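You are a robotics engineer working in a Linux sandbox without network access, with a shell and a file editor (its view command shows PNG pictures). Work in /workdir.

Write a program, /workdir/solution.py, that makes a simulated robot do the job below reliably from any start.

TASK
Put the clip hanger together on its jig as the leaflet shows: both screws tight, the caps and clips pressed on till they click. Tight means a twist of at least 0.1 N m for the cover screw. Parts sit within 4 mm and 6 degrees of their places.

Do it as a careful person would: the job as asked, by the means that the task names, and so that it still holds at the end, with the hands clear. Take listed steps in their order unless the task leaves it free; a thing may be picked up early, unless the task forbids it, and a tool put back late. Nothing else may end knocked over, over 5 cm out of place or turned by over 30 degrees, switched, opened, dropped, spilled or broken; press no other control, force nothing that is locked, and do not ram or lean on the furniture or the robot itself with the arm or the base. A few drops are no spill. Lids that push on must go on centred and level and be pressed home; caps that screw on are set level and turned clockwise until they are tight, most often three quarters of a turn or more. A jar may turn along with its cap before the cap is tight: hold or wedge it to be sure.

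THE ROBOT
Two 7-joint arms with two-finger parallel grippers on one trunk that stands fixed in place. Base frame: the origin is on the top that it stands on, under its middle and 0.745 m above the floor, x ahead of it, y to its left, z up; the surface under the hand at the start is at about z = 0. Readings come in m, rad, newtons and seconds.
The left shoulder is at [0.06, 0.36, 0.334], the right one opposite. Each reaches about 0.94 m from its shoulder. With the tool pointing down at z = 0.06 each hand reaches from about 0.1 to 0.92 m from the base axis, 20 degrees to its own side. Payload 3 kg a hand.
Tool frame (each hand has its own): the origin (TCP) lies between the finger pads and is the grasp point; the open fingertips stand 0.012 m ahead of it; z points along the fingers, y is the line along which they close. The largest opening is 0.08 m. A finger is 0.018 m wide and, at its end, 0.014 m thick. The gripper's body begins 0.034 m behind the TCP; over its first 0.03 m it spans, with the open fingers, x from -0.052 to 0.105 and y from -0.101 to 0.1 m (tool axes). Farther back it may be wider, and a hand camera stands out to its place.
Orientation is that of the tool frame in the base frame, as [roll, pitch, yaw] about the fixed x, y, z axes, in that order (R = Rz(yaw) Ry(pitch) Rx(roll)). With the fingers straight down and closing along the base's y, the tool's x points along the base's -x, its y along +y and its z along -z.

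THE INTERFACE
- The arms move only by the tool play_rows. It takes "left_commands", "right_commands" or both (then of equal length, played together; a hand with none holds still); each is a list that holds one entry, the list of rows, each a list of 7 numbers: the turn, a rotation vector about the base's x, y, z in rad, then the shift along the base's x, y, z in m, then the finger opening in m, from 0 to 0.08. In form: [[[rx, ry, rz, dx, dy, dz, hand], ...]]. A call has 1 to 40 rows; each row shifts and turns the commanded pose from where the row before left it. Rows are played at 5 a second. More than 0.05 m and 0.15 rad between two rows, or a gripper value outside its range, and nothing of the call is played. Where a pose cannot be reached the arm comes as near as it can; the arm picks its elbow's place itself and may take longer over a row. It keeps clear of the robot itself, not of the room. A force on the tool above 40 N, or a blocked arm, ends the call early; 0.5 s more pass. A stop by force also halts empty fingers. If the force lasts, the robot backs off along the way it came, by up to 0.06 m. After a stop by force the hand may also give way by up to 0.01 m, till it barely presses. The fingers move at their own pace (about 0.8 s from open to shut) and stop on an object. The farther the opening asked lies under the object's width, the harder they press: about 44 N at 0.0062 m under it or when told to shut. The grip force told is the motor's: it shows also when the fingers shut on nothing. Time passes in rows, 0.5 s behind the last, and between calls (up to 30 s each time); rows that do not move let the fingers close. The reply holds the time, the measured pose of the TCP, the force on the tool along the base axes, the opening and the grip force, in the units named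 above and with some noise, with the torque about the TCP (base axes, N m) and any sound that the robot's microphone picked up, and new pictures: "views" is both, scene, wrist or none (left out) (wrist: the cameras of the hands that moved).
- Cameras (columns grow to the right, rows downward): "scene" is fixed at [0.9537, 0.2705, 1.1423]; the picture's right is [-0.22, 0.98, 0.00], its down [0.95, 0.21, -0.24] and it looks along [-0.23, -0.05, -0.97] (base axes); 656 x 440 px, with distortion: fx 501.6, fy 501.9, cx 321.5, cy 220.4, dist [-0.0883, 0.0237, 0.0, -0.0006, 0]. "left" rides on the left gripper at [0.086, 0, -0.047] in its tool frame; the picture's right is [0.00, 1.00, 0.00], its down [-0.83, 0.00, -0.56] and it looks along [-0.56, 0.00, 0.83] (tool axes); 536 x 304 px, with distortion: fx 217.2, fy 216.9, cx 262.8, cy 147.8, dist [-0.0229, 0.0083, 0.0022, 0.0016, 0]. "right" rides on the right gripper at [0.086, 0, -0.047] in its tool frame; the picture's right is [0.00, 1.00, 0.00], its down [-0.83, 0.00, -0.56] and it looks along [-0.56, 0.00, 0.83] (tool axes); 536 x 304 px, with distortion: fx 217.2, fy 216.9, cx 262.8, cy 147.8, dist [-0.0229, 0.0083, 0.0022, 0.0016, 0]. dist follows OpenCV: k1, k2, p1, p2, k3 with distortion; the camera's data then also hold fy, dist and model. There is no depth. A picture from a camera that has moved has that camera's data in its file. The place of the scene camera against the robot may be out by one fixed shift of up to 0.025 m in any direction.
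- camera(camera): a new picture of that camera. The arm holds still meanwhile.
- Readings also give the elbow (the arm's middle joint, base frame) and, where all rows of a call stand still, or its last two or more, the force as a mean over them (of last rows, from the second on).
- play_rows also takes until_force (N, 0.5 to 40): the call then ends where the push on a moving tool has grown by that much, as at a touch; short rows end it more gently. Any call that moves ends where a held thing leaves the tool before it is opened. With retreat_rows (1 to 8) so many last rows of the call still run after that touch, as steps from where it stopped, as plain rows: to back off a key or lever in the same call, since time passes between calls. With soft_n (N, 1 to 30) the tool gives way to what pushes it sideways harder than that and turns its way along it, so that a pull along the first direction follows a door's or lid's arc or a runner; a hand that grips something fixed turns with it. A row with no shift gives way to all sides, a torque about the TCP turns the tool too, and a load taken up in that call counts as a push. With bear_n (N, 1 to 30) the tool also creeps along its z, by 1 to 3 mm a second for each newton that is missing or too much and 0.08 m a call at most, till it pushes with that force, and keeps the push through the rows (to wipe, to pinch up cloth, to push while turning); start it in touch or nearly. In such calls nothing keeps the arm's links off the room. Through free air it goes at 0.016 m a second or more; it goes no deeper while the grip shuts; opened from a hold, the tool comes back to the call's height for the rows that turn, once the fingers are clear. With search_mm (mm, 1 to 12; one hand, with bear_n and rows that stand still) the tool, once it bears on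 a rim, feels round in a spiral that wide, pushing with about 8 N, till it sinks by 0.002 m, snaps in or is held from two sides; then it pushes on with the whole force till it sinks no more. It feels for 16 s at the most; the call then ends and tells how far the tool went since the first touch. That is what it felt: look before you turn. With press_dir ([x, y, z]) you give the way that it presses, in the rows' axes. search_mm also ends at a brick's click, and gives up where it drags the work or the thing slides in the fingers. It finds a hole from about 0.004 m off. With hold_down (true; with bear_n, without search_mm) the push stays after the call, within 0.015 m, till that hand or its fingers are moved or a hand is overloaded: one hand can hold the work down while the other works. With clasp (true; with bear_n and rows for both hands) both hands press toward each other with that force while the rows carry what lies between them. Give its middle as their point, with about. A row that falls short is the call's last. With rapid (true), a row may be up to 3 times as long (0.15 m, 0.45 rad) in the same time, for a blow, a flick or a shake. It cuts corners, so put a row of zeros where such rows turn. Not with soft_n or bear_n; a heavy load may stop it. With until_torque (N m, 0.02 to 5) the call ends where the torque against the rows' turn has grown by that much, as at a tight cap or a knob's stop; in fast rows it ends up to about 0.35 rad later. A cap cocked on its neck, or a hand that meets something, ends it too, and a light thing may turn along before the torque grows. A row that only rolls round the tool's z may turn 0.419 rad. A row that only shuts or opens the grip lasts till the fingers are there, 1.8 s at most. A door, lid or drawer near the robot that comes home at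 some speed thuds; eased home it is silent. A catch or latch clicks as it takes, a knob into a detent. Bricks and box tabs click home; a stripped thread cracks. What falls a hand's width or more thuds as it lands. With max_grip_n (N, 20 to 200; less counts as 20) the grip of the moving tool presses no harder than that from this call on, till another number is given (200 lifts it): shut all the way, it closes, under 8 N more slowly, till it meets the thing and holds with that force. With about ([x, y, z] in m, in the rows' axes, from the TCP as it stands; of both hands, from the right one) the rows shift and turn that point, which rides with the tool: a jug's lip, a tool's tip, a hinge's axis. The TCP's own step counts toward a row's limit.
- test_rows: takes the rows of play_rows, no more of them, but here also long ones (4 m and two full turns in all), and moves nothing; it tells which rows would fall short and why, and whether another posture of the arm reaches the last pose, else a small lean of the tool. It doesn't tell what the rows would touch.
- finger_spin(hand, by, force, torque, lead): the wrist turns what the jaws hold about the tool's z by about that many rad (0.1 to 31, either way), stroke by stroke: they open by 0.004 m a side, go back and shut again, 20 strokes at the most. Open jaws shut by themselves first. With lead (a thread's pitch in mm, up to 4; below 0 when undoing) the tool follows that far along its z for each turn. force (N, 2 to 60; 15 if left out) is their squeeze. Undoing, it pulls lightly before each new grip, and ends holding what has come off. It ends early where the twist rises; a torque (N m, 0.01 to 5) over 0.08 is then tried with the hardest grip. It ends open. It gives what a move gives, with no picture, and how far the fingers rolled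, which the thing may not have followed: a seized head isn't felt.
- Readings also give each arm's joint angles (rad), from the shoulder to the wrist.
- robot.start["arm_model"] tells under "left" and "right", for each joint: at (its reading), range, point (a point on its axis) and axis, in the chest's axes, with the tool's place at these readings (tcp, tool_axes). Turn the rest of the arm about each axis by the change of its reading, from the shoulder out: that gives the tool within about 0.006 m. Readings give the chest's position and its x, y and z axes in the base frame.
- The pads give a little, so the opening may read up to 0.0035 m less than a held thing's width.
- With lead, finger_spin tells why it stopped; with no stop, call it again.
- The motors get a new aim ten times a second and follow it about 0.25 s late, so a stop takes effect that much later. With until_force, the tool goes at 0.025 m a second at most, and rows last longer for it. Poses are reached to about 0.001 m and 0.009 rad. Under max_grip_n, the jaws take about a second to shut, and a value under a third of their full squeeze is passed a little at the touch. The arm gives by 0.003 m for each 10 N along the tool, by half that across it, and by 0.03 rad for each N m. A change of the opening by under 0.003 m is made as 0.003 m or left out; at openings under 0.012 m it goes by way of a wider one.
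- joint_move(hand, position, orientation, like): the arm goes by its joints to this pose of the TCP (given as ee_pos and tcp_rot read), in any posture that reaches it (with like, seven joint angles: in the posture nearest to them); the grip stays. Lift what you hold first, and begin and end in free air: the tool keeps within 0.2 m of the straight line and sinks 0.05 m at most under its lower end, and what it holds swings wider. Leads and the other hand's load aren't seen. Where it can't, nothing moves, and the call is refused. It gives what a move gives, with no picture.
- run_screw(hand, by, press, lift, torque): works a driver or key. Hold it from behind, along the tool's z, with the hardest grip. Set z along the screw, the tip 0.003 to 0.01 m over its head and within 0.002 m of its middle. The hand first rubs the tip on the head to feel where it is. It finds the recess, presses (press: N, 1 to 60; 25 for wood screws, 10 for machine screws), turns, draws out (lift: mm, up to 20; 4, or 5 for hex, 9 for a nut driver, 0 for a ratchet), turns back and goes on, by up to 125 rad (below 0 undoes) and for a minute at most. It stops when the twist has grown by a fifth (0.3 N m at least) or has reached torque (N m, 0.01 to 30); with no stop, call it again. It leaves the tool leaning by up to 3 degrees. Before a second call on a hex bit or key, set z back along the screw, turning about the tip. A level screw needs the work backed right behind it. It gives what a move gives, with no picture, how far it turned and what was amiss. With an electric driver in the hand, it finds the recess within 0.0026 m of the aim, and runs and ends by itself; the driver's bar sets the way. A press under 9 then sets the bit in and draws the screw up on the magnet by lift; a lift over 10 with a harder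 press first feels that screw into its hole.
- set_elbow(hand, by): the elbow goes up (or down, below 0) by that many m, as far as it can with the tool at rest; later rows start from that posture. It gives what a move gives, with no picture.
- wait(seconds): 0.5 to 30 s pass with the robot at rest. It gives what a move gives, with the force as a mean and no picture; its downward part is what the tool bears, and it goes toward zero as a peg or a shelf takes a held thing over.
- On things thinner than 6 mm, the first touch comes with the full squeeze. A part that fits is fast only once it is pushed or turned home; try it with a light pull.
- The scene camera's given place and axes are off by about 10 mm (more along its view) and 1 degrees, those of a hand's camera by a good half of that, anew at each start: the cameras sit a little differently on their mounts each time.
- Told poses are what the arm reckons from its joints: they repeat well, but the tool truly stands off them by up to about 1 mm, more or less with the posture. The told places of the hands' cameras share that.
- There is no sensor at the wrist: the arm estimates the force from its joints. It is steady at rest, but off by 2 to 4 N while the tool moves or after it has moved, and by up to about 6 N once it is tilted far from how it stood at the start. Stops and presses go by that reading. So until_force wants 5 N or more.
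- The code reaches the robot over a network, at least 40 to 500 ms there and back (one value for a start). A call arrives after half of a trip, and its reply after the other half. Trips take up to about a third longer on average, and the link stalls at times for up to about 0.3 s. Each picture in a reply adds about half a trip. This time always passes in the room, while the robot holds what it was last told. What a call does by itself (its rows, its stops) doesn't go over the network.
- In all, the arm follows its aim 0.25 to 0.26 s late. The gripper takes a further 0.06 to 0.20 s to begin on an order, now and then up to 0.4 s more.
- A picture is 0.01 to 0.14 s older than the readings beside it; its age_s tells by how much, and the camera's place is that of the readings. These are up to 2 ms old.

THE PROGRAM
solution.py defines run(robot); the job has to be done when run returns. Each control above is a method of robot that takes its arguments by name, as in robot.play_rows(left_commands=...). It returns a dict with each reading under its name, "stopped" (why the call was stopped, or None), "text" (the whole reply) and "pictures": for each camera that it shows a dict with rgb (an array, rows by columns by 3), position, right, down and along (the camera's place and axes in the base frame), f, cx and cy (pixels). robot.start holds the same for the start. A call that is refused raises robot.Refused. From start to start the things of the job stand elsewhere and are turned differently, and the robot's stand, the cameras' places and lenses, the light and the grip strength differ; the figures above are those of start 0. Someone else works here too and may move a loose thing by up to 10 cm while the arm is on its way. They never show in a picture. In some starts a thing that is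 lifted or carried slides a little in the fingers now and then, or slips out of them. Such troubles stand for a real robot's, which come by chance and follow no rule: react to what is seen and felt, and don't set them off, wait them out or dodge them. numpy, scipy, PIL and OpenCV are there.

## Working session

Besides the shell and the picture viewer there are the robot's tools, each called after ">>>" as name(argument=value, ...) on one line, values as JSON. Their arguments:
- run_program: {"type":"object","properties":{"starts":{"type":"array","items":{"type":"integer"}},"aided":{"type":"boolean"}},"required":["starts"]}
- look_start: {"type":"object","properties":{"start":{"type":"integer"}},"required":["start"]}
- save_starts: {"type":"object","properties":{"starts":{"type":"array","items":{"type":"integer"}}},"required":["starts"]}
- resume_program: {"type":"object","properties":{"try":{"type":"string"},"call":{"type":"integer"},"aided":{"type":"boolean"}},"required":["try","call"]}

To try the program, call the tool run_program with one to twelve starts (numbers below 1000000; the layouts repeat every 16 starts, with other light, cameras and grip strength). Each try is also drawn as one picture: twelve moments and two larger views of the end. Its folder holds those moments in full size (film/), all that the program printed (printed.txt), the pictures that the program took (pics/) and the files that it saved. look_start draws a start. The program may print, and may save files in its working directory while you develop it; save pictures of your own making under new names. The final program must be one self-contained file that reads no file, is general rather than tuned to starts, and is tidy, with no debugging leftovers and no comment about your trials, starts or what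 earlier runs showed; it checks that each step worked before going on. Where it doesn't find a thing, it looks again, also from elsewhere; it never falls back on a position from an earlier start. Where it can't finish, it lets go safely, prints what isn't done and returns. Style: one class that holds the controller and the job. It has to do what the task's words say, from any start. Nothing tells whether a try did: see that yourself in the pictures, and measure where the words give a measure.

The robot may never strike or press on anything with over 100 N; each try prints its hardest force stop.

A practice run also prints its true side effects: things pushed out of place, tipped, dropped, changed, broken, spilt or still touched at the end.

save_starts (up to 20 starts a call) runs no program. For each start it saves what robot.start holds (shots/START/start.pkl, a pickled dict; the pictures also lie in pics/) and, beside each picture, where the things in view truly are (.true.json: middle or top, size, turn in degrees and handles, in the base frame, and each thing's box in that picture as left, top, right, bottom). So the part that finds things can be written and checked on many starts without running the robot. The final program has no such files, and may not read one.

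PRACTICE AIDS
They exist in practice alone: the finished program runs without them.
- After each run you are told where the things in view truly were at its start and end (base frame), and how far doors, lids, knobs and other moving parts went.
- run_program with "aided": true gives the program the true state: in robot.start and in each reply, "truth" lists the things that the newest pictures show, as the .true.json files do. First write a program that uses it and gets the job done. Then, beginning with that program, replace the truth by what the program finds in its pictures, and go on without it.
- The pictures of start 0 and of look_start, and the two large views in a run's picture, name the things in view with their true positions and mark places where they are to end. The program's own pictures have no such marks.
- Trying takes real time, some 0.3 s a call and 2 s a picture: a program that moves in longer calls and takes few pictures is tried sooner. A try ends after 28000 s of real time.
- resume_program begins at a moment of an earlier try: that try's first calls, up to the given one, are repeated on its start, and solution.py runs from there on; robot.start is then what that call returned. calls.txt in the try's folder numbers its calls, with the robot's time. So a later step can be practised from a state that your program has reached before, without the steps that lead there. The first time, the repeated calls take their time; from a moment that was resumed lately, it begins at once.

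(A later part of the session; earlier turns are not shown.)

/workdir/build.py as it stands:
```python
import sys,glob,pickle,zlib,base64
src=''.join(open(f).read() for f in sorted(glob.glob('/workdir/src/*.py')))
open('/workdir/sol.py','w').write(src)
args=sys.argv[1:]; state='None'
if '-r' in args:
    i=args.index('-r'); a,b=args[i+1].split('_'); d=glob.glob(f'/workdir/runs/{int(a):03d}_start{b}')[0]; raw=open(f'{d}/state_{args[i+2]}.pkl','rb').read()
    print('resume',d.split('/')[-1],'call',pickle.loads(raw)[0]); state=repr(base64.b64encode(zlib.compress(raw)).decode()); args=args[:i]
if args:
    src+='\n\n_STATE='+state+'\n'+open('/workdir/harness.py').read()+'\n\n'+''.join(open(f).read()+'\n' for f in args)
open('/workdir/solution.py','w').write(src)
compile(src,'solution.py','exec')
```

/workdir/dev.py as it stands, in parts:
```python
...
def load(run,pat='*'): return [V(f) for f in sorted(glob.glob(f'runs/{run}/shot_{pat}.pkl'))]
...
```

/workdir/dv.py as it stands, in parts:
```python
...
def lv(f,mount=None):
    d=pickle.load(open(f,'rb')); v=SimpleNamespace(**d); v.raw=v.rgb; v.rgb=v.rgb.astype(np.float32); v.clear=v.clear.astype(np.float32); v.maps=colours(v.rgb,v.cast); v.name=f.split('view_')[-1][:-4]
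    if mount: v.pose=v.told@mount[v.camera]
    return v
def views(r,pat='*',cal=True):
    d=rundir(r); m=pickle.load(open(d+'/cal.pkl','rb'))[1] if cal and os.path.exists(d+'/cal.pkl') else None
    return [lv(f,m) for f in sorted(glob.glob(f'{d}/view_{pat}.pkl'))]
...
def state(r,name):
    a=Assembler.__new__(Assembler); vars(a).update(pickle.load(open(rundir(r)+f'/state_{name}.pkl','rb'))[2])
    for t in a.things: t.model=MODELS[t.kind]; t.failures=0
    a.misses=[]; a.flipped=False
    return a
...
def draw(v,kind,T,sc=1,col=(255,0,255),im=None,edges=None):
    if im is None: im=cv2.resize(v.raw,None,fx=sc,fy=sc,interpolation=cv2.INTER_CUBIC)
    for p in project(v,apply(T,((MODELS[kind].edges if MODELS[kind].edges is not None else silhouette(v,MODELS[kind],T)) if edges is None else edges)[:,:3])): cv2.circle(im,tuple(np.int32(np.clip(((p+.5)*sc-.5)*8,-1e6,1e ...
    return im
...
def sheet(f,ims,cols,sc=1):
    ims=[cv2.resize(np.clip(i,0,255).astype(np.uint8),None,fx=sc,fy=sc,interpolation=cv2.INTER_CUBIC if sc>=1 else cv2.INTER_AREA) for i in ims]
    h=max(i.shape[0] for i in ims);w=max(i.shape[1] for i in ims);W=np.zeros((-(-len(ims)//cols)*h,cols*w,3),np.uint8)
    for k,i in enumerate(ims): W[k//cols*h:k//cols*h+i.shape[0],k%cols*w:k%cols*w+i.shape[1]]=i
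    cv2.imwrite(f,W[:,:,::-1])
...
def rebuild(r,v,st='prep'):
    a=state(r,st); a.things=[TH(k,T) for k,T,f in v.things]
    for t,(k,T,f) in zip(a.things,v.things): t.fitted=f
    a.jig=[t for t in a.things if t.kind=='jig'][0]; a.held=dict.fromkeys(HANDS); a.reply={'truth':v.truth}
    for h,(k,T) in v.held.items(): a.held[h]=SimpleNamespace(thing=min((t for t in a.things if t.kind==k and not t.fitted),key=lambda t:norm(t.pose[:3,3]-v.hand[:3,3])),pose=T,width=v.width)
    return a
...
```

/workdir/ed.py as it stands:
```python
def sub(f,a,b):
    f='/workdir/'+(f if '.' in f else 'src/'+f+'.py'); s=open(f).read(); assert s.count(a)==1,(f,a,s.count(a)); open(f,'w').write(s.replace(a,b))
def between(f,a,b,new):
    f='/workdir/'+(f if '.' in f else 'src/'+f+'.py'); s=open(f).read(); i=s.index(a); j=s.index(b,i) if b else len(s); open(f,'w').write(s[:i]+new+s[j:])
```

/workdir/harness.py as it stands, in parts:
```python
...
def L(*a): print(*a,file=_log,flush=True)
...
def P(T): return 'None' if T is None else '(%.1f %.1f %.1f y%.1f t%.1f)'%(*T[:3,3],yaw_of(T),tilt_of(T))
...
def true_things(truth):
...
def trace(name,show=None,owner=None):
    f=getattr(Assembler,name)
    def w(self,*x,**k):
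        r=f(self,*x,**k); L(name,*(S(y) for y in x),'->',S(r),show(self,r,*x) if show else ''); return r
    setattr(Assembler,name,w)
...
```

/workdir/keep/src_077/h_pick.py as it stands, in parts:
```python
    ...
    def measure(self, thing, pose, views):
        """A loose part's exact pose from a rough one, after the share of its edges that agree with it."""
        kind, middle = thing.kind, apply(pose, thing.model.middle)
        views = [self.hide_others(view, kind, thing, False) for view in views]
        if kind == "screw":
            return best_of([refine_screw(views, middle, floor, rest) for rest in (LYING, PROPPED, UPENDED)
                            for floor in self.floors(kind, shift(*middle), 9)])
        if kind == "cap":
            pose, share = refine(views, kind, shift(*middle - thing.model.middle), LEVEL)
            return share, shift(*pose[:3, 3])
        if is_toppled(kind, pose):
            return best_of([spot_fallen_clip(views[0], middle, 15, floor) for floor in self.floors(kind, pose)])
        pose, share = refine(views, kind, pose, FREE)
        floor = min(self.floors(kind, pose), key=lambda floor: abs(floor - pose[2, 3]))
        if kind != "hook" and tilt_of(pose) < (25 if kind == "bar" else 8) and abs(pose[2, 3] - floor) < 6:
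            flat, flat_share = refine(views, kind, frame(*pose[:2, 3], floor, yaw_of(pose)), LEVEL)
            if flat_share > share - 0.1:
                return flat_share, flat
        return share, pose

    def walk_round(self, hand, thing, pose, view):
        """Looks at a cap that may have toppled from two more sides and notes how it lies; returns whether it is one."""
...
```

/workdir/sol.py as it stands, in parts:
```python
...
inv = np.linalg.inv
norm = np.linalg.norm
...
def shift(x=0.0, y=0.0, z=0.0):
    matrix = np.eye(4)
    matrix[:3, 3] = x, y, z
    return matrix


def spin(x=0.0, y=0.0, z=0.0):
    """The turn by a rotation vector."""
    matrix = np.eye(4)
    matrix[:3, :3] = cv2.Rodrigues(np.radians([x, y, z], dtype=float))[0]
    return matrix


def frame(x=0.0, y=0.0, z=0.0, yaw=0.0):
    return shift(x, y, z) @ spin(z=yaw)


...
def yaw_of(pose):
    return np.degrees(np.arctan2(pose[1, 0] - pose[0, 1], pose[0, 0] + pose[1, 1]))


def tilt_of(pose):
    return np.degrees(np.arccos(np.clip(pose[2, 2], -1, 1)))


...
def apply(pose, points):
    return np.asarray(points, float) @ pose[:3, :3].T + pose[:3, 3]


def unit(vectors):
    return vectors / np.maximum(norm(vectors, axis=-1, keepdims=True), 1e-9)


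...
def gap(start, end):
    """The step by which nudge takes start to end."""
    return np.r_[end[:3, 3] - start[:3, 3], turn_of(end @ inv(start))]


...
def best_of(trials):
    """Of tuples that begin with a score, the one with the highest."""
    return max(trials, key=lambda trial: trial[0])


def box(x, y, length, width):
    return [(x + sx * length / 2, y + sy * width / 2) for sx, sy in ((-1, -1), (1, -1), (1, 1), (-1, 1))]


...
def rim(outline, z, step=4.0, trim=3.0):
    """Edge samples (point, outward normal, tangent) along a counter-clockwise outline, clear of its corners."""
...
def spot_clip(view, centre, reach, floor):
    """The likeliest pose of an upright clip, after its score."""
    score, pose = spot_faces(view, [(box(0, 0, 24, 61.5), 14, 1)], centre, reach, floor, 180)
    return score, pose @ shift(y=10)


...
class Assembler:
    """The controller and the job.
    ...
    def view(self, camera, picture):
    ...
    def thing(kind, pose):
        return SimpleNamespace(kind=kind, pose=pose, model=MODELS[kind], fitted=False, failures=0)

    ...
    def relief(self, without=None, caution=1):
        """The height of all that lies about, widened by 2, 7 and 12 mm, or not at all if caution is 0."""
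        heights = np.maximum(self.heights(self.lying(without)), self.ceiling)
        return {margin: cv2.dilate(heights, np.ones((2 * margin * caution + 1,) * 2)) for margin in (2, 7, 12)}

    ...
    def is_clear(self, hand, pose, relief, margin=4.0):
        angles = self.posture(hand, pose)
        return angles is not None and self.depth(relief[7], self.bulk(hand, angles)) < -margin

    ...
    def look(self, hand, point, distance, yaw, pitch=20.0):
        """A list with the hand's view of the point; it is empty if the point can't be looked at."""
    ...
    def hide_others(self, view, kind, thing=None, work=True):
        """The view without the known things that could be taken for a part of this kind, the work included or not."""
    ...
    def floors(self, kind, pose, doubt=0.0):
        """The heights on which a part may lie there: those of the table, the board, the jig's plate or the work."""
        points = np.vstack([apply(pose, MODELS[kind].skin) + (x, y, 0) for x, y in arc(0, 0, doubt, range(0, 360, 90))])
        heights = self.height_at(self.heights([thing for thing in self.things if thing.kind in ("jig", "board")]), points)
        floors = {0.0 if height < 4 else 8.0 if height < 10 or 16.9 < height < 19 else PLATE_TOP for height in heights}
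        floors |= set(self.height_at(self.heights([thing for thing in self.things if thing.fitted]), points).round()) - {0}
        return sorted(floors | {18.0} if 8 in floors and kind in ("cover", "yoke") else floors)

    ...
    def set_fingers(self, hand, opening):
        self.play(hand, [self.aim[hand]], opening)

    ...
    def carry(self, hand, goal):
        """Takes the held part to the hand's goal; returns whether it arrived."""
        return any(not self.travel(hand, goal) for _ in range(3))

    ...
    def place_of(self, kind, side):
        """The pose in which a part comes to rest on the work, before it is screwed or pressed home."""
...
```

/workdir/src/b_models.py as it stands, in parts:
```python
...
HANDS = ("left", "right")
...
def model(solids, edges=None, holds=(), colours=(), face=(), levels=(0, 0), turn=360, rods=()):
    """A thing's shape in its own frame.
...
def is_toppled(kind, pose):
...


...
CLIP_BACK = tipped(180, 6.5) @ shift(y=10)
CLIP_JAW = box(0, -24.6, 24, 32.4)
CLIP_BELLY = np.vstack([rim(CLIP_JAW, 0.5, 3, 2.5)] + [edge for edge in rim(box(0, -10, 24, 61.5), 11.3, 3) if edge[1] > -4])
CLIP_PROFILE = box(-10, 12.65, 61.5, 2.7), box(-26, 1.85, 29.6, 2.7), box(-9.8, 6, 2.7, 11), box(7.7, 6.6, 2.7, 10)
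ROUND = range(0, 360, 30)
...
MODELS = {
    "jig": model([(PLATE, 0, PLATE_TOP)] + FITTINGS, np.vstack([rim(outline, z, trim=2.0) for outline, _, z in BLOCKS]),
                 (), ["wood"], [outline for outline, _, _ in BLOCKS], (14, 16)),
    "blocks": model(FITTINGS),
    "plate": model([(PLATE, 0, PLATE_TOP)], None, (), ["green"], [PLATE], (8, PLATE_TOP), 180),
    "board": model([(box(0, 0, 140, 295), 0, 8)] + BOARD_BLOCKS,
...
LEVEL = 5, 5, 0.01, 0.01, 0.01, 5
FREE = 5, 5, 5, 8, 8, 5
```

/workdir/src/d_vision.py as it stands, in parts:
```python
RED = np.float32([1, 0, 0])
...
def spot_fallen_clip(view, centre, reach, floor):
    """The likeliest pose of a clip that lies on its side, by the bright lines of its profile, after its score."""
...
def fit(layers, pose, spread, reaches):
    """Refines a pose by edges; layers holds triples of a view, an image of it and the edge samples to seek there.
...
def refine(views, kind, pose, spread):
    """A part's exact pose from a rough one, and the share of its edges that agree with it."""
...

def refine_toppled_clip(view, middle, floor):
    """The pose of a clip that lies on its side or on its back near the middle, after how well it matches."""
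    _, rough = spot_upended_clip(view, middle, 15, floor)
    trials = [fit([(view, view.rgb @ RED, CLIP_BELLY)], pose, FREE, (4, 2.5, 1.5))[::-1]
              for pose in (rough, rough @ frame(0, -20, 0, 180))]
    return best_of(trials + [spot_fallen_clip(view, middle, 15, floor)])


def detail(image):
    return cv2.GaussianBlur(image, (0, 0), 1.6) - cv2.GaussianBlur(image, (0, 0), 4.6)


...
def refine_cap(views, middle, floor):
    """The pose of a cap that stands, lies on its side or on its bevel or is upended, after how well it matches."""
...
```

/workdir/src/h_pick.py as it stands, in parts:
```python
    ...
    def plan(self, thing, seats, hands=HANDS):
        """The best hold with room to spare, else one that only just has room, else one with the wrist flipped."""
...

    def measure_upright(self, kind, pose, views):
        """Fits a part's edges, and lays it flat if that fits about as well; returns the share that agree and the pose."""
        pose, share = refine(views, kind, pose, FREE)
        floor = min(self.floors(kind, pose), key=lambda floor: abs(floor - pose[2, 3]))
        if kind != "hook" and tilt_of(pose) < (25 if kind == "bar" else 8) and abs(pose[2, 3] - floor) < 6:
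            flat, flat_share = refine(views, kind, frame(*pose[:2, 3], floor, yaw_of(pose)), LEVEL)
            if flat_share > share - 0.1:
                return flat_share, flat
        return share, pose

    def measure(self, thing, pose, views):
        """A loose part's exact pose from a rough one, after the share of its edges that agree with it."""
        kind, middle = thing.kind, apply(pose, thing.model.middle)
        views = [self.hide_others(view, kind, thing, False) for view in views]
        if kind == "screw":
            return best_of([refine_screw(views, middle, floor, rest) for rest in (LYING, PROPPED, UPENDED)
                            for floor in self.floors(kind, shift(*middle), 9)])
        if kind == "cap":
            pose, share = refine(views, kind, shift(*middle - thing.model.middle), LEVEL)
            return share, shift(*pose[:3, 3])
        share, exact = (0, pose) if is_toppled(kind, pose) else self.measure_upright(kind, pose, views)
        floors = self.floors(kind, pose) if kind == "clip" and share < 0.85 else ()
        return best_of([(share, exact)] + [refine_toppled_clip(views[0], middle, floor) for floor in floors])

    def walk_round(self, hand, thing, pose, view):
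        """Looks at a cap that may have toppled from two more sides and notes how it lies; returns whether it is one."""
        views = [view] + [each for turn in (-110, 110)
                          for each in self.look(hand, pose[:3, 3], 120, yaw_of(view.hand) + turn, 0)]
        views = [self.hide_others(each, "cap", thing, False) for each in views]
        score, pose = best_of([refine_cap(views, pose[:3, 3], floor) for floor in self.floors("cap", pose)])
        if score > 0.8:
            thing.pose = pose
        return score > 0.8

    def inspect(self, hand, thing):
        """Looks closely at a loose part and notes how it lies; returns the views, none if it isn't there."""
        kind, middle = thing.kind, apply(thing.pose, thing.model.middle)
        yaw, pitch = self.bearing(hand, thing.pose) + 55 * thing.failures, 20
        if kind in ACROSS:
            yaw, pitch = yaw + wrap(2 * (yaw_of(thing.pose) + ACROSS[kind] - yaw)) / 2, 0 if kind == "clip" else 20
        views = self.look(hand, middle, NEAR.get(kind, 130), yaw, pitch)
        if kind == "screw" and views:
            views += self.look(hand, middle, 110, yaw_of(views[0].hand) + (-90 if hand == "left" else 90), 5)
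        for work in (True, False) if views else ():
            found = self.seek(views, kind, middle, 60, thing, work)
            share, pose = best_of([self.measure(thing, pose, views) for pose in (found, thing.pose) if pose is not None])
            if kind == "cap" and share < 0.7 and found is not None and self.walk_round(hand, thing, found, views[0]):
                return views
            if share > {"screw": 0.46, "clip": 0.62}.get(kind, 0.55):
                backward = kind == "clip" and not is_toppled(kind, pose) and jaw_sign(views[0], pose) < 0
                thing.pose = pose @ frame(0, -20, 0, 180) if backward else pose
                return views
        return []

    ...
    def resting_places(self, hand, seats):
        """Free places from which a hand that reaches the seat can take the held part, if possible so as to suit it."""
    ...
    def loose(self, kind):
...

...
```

```bash
cd /workdir && cat > e1.py <<'E'
from ed import *
b='src/b_models.py'; d='src/d_vision.py'; h='src/h_pick.py'
between(b,"CLIP_BELLY =","CLIP_PROFILE =",'''CLIP_BELLY = np.vstack([rim(CLIP_JAW, 0.5, 3, 2.5), rim(box(0, 7.7, 24, 2.7), 1.6, 2, 2)]
                       + [edge for edge in rim(box(0, -10, 24, 61.5), 11.3, 3) if edge[1] > -4])
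''')
between(d,"def refine_toppled_clip","def detail(",'''def refine_clip(view, middle, floor):
    """The pose of a clip that is upright, on its back or on its side near the middle, after how well it matches."""
    upright, upended = (finder(view, middle, 15, floor)[1] for finder in (spot_clip, spot_upended_clip))
    guesses = (MODELS["clip"].edges, upright), (CLIP_BELLY, upended), (CLIP_BELLY, upended @ frame(0, -20, 0, 180))
    trials = [fit([(view, view.rgb @ RED, edges)], pose, FREE, (4, 2.5, 1.5))[::-1] for edges, pose in guesses]
    return best_of(trials + [spot_fallen_clip(view, middle, 15, floor)])


''')
between(h,"    def measure_upright","    def measure(self",'')
between(h,"        share, exact = (0, pose)","    def walk_round",'''        if is_toppled(kind, pose):
            return best_of([refine_clip(views[0], middle, floor) for floor in self.floors(kind, pose)])
        pose, share = refine(views, kind, pose, FREE)
        floor = min(self.floors(kind, pose), key=lambda floor: abs(floor - pose[2, 3]))
        if kind != "hook" and tilt_of(pose) < (25 if kind == "bar" else 8) and abs(pose[2, 3] - floor) < 6:
            flat, flat_share = refine(views, kind, frame(*pose[:2, 3], floor, yaw_of(pose)), LEVEL)
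            if flat_share > share - 0.1:
                return flat_share, flat
        return share, pose

''')
sub(h,'''            if share > {"screw": 0.46''','''            if kind == "clip" and share < 0.85:
                share, pose = best_of([(share, pose), self.measure(thing, pose @ shift(y=-10) @ CLIP_BACK, views)])
            if share > {"screw": 0.46''')
E
python3 e1.py && python3 build.py && cat > t52.py <<'E'
exec(open('dv.py').read())
out=pickle.load(open('clipviews.pkl','rb'))
for r,f,p,yaw,tilt,dist in out[int(sys.argv[1])::2]:
    v=lv(f)
    try: A=rebuild(r,v)
    except Exception as e: continue
    if not A.loose('clip'): continue
    th=min(A.loose('clip'),key=lambda t:norm(apply(t.pose,(0,-10,7))-p))
    if norm(apply(th.pose,(0,-10,7))[:2]-p[:2])>70: continue
    A.look=lambda *x:[v]; A.arms={h:{'point':[[0.06,s*.36,0]]} for h,s in zip(HANDS,(1,-1))}
    ok=bool(A.inspect(v.camera,th)); q=th.pose; mid=apply(q,(0,-10,7))
    print(r,v.name,tilt,int(ok),'%d'%tilt_of(q),'%.1f'%norm(mid-p),flush=True)
E
python3 t52.py 0 > o1 2>&1 & timeout 570 python3 t52.py 1 > o2 2>&1; wait; cat o1 o2 | wc -l; cat o1 o2 | awk '!$4||($3-$5)^2>36||$6>3.5'
```

```text
252
069_300 111_pick 0 1 3 5.5
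077_319 112_inspect 46 0 0 27.4
077_321 112_inspect 22 1 21 21.6
071_329 112_inspect 0 1 0 3.8
077_324 129_pick 0 1 1 5.4
```

```bash
cd /workdir && cat > t53.py <<'E'
exec(open('dv.py').read())
ims=[]
for r,n,p in (('77_321','112',(704,243,30)),('77_319','112',None)):
    v=views(r,n+'*',False)[0]; A=rebuild(r,v); th=min(A.loose('clip'),key=lambda t:norm(t.pose[:2,3]-(710,250)))
    tr=min((x for x in true_things(v.truth) if x[0]=='clip' and x[3]['tilt']>10),key=lambda x:norm(x[2][:2]-(710,250))); print(tr[2],tr[3]['yaw'],tr[3]['tilt'],P(th.pose))
    w=A.hide_others(v,'clip',th,False); mid=apply(th.pose,(0,-10,7))
    best=[]
    for fl in (12,21,30,39):
        s0,up=spot_clip(w,mid,25,fl)
        for rx,ry in product((0,-25,25,-45,45),(0,-30,30)):
            q=up@shift(0,-10,14)@spin(rx,ry)@shift(0,10,-14)
            q,s=fit([(w,w.rgb@RED,MODELS['clip'].edges)],q,(8,8,8,15,15,8),(9,6,4,2.5,1.5))
            best.append((round(s,2),fl,round(s0,2),rx,ry,apply(q,(0,-10,7)).round(),P(q),q))
    best.sort(key=lambda b:-b[0])
    for b in best[:6]: print(*b[:-1])
    ims.append(draw(v,'clip',best[0][-1],2))
sheet('v/a.png',ims,2,.6)
E
python3 t53.py
```

```text
[704. 243.  30.] 90.0 22 (700.8 265.4 12.0 y90.4 t0.0)
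0.9 39 0.29 0 -30 [710. 265.  46.] (698.7 266.2 43.2 y86.8 t25.2)
0.88 21 0.54 0 0 [700. 237.  24.] (687.8 236.2 21.5 y91.7 t21.1)
0.86 21 0.54 0 30 [699. 234.  22.] (686.9 233.2 19.3 y93.1 t20.6)
0.84 30 0.33 0 0 [704. 247.  32.] (691.7 247.3 29.3 y89.9 t21.7)
0.83 12 0.67 0 0 [697. 231.  20.] (685.7 229.4 16.6 y94.5 t20.0)
0.83 12 0.67 0 -30 [697. 231.  20.] (685.7 229.8 16.9 y93.8 t20.6)
[729. 227.  34.] 60.0 46 (725.5 249.1 12.0 y89.3 t0.0)
0.86 21 0.35 -25 -30 [727. 240.  41.] (727.1 246.7 30.7 y52.0 t48.4)
0.8 21 0.35 25 -30 [728. 226.  30.] (731.4 238.2 31.0 y-11.6 t40.8)
0.75 21 0.35 -45 -30 [726. 225.  27.] (725.5 232.1 17.2 y40.1 t37.7)
0.75 21 0.35 -45 30 [723. 249.  55.] (724.6 242.9 44.9 y68.3 t78.4)
0.71 21 0.35 -45 0 [708. 226.  16.] (706.8 218.0 7.5 y41.2 t92.6)
0.56 21 0.35 0 -30 [726. 232.  32.] (725.8 233.8 19.9 y71.7 t54.4)
```

View /workdir/v/a.png

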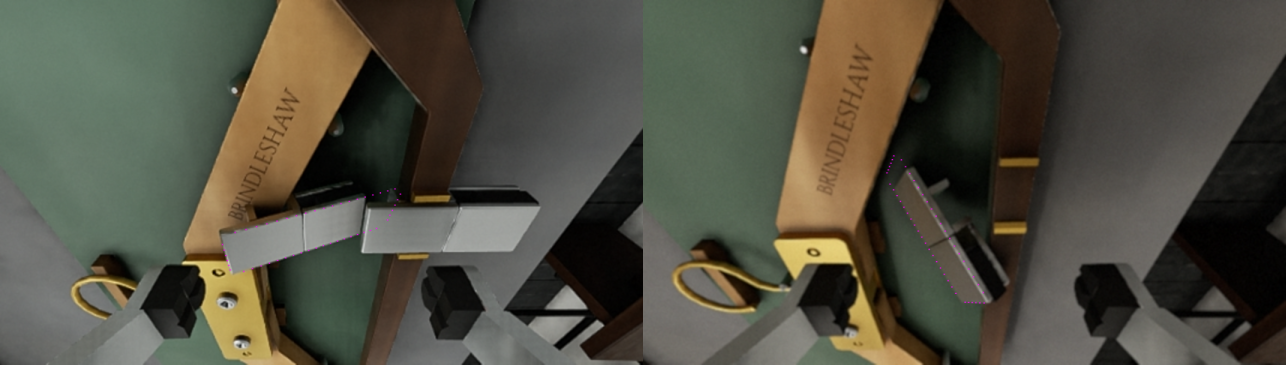

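```bash
cd /workdir && cat > e1.py <<'E'
from ed import *
b='src/b_models.py'; d='src/d_vision.py'; h='src/h_pick.py'
between(h,"    def walk_round","    def inspect",'''    def walk_round(self, hand, thing, pose, view):
        """Adds views from two more sides for a cap that may have toppled or a clip that leans; returns score and pose."""
        middle = apply(pose, thing.model.middle)
        views = [view] + [each for turn in (-110, 110) for each in self.look(hand, middle, 120, yaw_of(view.hand) + turn, 0)]
        views = [self.hide_others(each, thing.kind, thing, False) for each in views]
        if thing.kind == "cap":
            return best_of([refine_cap(views, middle, floor) for floor in self.floors("cap", pose)])
        ray = unit(middle - view.pose[:3, 3])
        return best_of([refine(views, "clip", shift(*depth * ray) @ pose, FREE)[::-1] for depth in range(-30, 31, 3)])

''')
between(h,'''            if kind == "cap" and share < 0.7''','''            if share > {"screw": 0.46''','''            if kind == "cap" and share < 0.7 and found is not None:
                score, toppled = self.walk_round(hand, thing, found, views[0])
                share, pose = (score, toppled) if score > 0.8 else (share, pose)
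            if kind == "clip" and share < 0.85:
                share, pose = best_of([(share, pose), self.measure(thing, pose @ shift(y=-10) @ CLIP_BACK, views)])
            if kind == "clip" and share > 0.55 and 10 < tilt_of(pose) < 60:
                share, pose = self.walk_round(hand, thing, pose, views[0])
''')
E
python3 e1.py && python3 build.py && cat > t55.py <<'E'
exec(open('dv.py').read())
def upended(p,yaw,fl,t=0): return frame(p[0],p[1],fl,yaw+180)@CLIP_BACK
cases={'77_315':upended((801,166),46,0),'77_316':frame(787,300,0,151)@shift(y=10),'77_317':upended((749,454),174,0),'77_318':upended((638,328),-67,12),
 '77_319':frame(699,67,30,88)@shift(y=10),'77_321':frame(704,243,30,90)@spin(x=22)@shift(0,10,-7),'77_322':upended((801,150),-179,0),'77_324':upended((793,432),170,0)}
for r,pose in list(cases.items())[int(sys.argv[1])::2]:
    A=state(r,'clip1'); th=A.loose('clip')[0]; th.pose=pose; seats=[A.place_of('clip',-1)]; out=[r]
    for step in range(5):
        t0=time.time(); plan=A.plan(th,seats)
        if not plan: out.append('NO PLAN'); break
        out.append('%s c%.1f w%.0f lean%d rest%d seat%d %.0fs'%(plan.hand,plan.cost,plan.hold.width,tilt_of(th.pose@plan.hold.pose),tilt_of(plan.hold.rest),plan.seat is not None,time.time()-t0))
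        if plan.seat is not None: break
        hand=plan.hand; A.aim[hand]=th.pose@plan.hold.pose
        A.held[hand]=SimpleNamespace(thing=th,pose=plan.hold.grasp,width=plan.hold.width,source=th.pose,rest=shift(*-apply(plan.hold.rest,th.model.middle)[:2])@plan.hold.rest)
        t0=time.time(); place=next(A.resting_places(hand,seats),None); A.held[hand]=None
        if place is None: out.append('NO PLACE'); break
        out.append('-> %s %.0fs'%(P(place),time.time()-t0)); th.pose=place
    print(*out,sep='\n   ',flush=True)
E
python3 t55.py 0 > o1 2>&1 & timeout 570 python3 t55.py 1 > o2 2>&1; wait; cat o1 o2
```

```text
77_315
   left c14.4 w24 lean0 rest180 seat0 0s
   -> (639.2 59.7 26.0 y180.0 t180.0) 0s
   left c9.2 w50 lean29 rest90 seat0 0s
   -> (605.2 23.3 24.0 y-150.1 t90.0) 0s
   left c8.7 w62 lean25 rest0 seat0 0s
   -> (624.2 28.4 12.0 y-90.1 t0.0) 0s
   left c1.2 w62 lean0 rest0 seat1 0s
77_317
   left c14.3 w24 lean0 rest180 seat0 1s
   -> (759.3 479.2 14.0 y0.0 t180.0) 2s
   left c9.3 w50 lean30 rest90 seat0 0s
   -> (766.5 489.4 12.0 y-60.0 t90.0) 0s
   left c8.8 w62 lean25 rest0 seat0 0s
   -> (765.7 485.5 0.0 y120.0 t0.0) 0s
   left c1.3 w62 lean0 rest0 seat1 0s
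77_319
   left c6.3 w24 lean0 rest0 seat0 1s
   -> (603.7 50.4 12.0 y89.9 t0.0) 0s
   left c1.2 w62 lean0 rest0 seat1 0s
77_322
   left c14.3 w50 lean0 rest180 seat0 1s
   -> (629.9 79.1 26.0 y0.0 t180.0) 1s
   left c9.2 w50 lean30 rest90 seat0 0s
   -> (595.9 42.6 24.0 y30.0 t90.0) 0s
   left c8.7 w62 lean25 rest0 seat0 0s
   -> (624.8 50.4 12.0 y-90.0 t0.0) 0s
   left c1.2 w62 lean0 rest0 seat1 0s
77_316
   left c17.3 w24 lean19 rest0 seat0 0s
   -> (630.7 281.2 12.0 y150.0 t0.0) 0s
   left c1.2 w62 lean0 rest0 seat1 0s
77_318
   left c9.2 w50 lean30 rest90 seat0 0s
   -> (604.3 317.2 24.0 y-89.9 t90.0) 1s
   left c10.1 w62 lean40 rest0 seat0 0s
   -> (604.4 310.2 12.0 y-89.9 t0.0) 0s
   left c1.1 w62 lean0 rest0 seat1 0s
77_321
   left c8.0 w24 lean12 rest0 seat0 0s
   -> (604.7 291.1 12.0 y90.1 t0.0) 0s
   left c1.1 w62 lean0 rest0 seat1 0s
77_324
   left c14.3 w24 lean0 rest180 seat0 2s
   -> (782.2 435.0 14.0 y0.0 t180.0) 1s
   left c9.3 w50 lean30 rest90 seat0 0s
   -> (763.6 463.0 12.0 y-89.9 t90.0) 0s
   left c8.8 w62 lean25 rest0 seat0 0s
   -> (763.6 470.0 0.0 y90.1 t0.0) 0s
   left c1.3 w62 lean0 rest0 seat1 0s
```

```bash
cd /workdir && cat > x_u.py <<'E'
LIMIT=1500; trace('walk_round')
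_ins=Assembler.insert; _dropped=set(); _rng=np.random.default_rng()
def _insert(self,hand,seat,depth):
    kind=self.held[hand].thing.kind; key=(kind,sum(t.kind==kind and t.fitted for t in self.things))
    if key in(('clip',0),('clip',1),('screw',1)) and key not in _dropped:
        _dropped.add(key); goal=seat@inv(self.held[hand].pose)
        way=self.way(hand,[self.aim[hand],shift(z=depth+25)@goal],self.relief())[1]
        near=[p for p in way if norm(gap(p,goal)[:2])<130]; pose=near[_rng.integers(len(near))]
        if kind=='clip' and _rng.random()<.5:
            lean=shift(z=20)@pose@spin(y=_rng.uniform(20,35))
            if self.is_clear(hand,lean,self.relief()): pose=lean
        self.carry(hand,pose); L('DROP',kind,P(pose)); self.set_fingers(hand,self.held[hand].width+14)
    return _ins(self,hand,seat,depth)
Assembler.insert=_insert
_sv=Assembler.survey
def _survey(self,decoys=()):
    self.surveys=getattr(self,'surveys',0)+1
    if self.surveys>3: raise RuntimeError('survey limit')
    return _sv(self,decoys)
Assembler.survey=_survey
E
python3 build.py x_dev.py x_u.py
```

```text
(no output)
```

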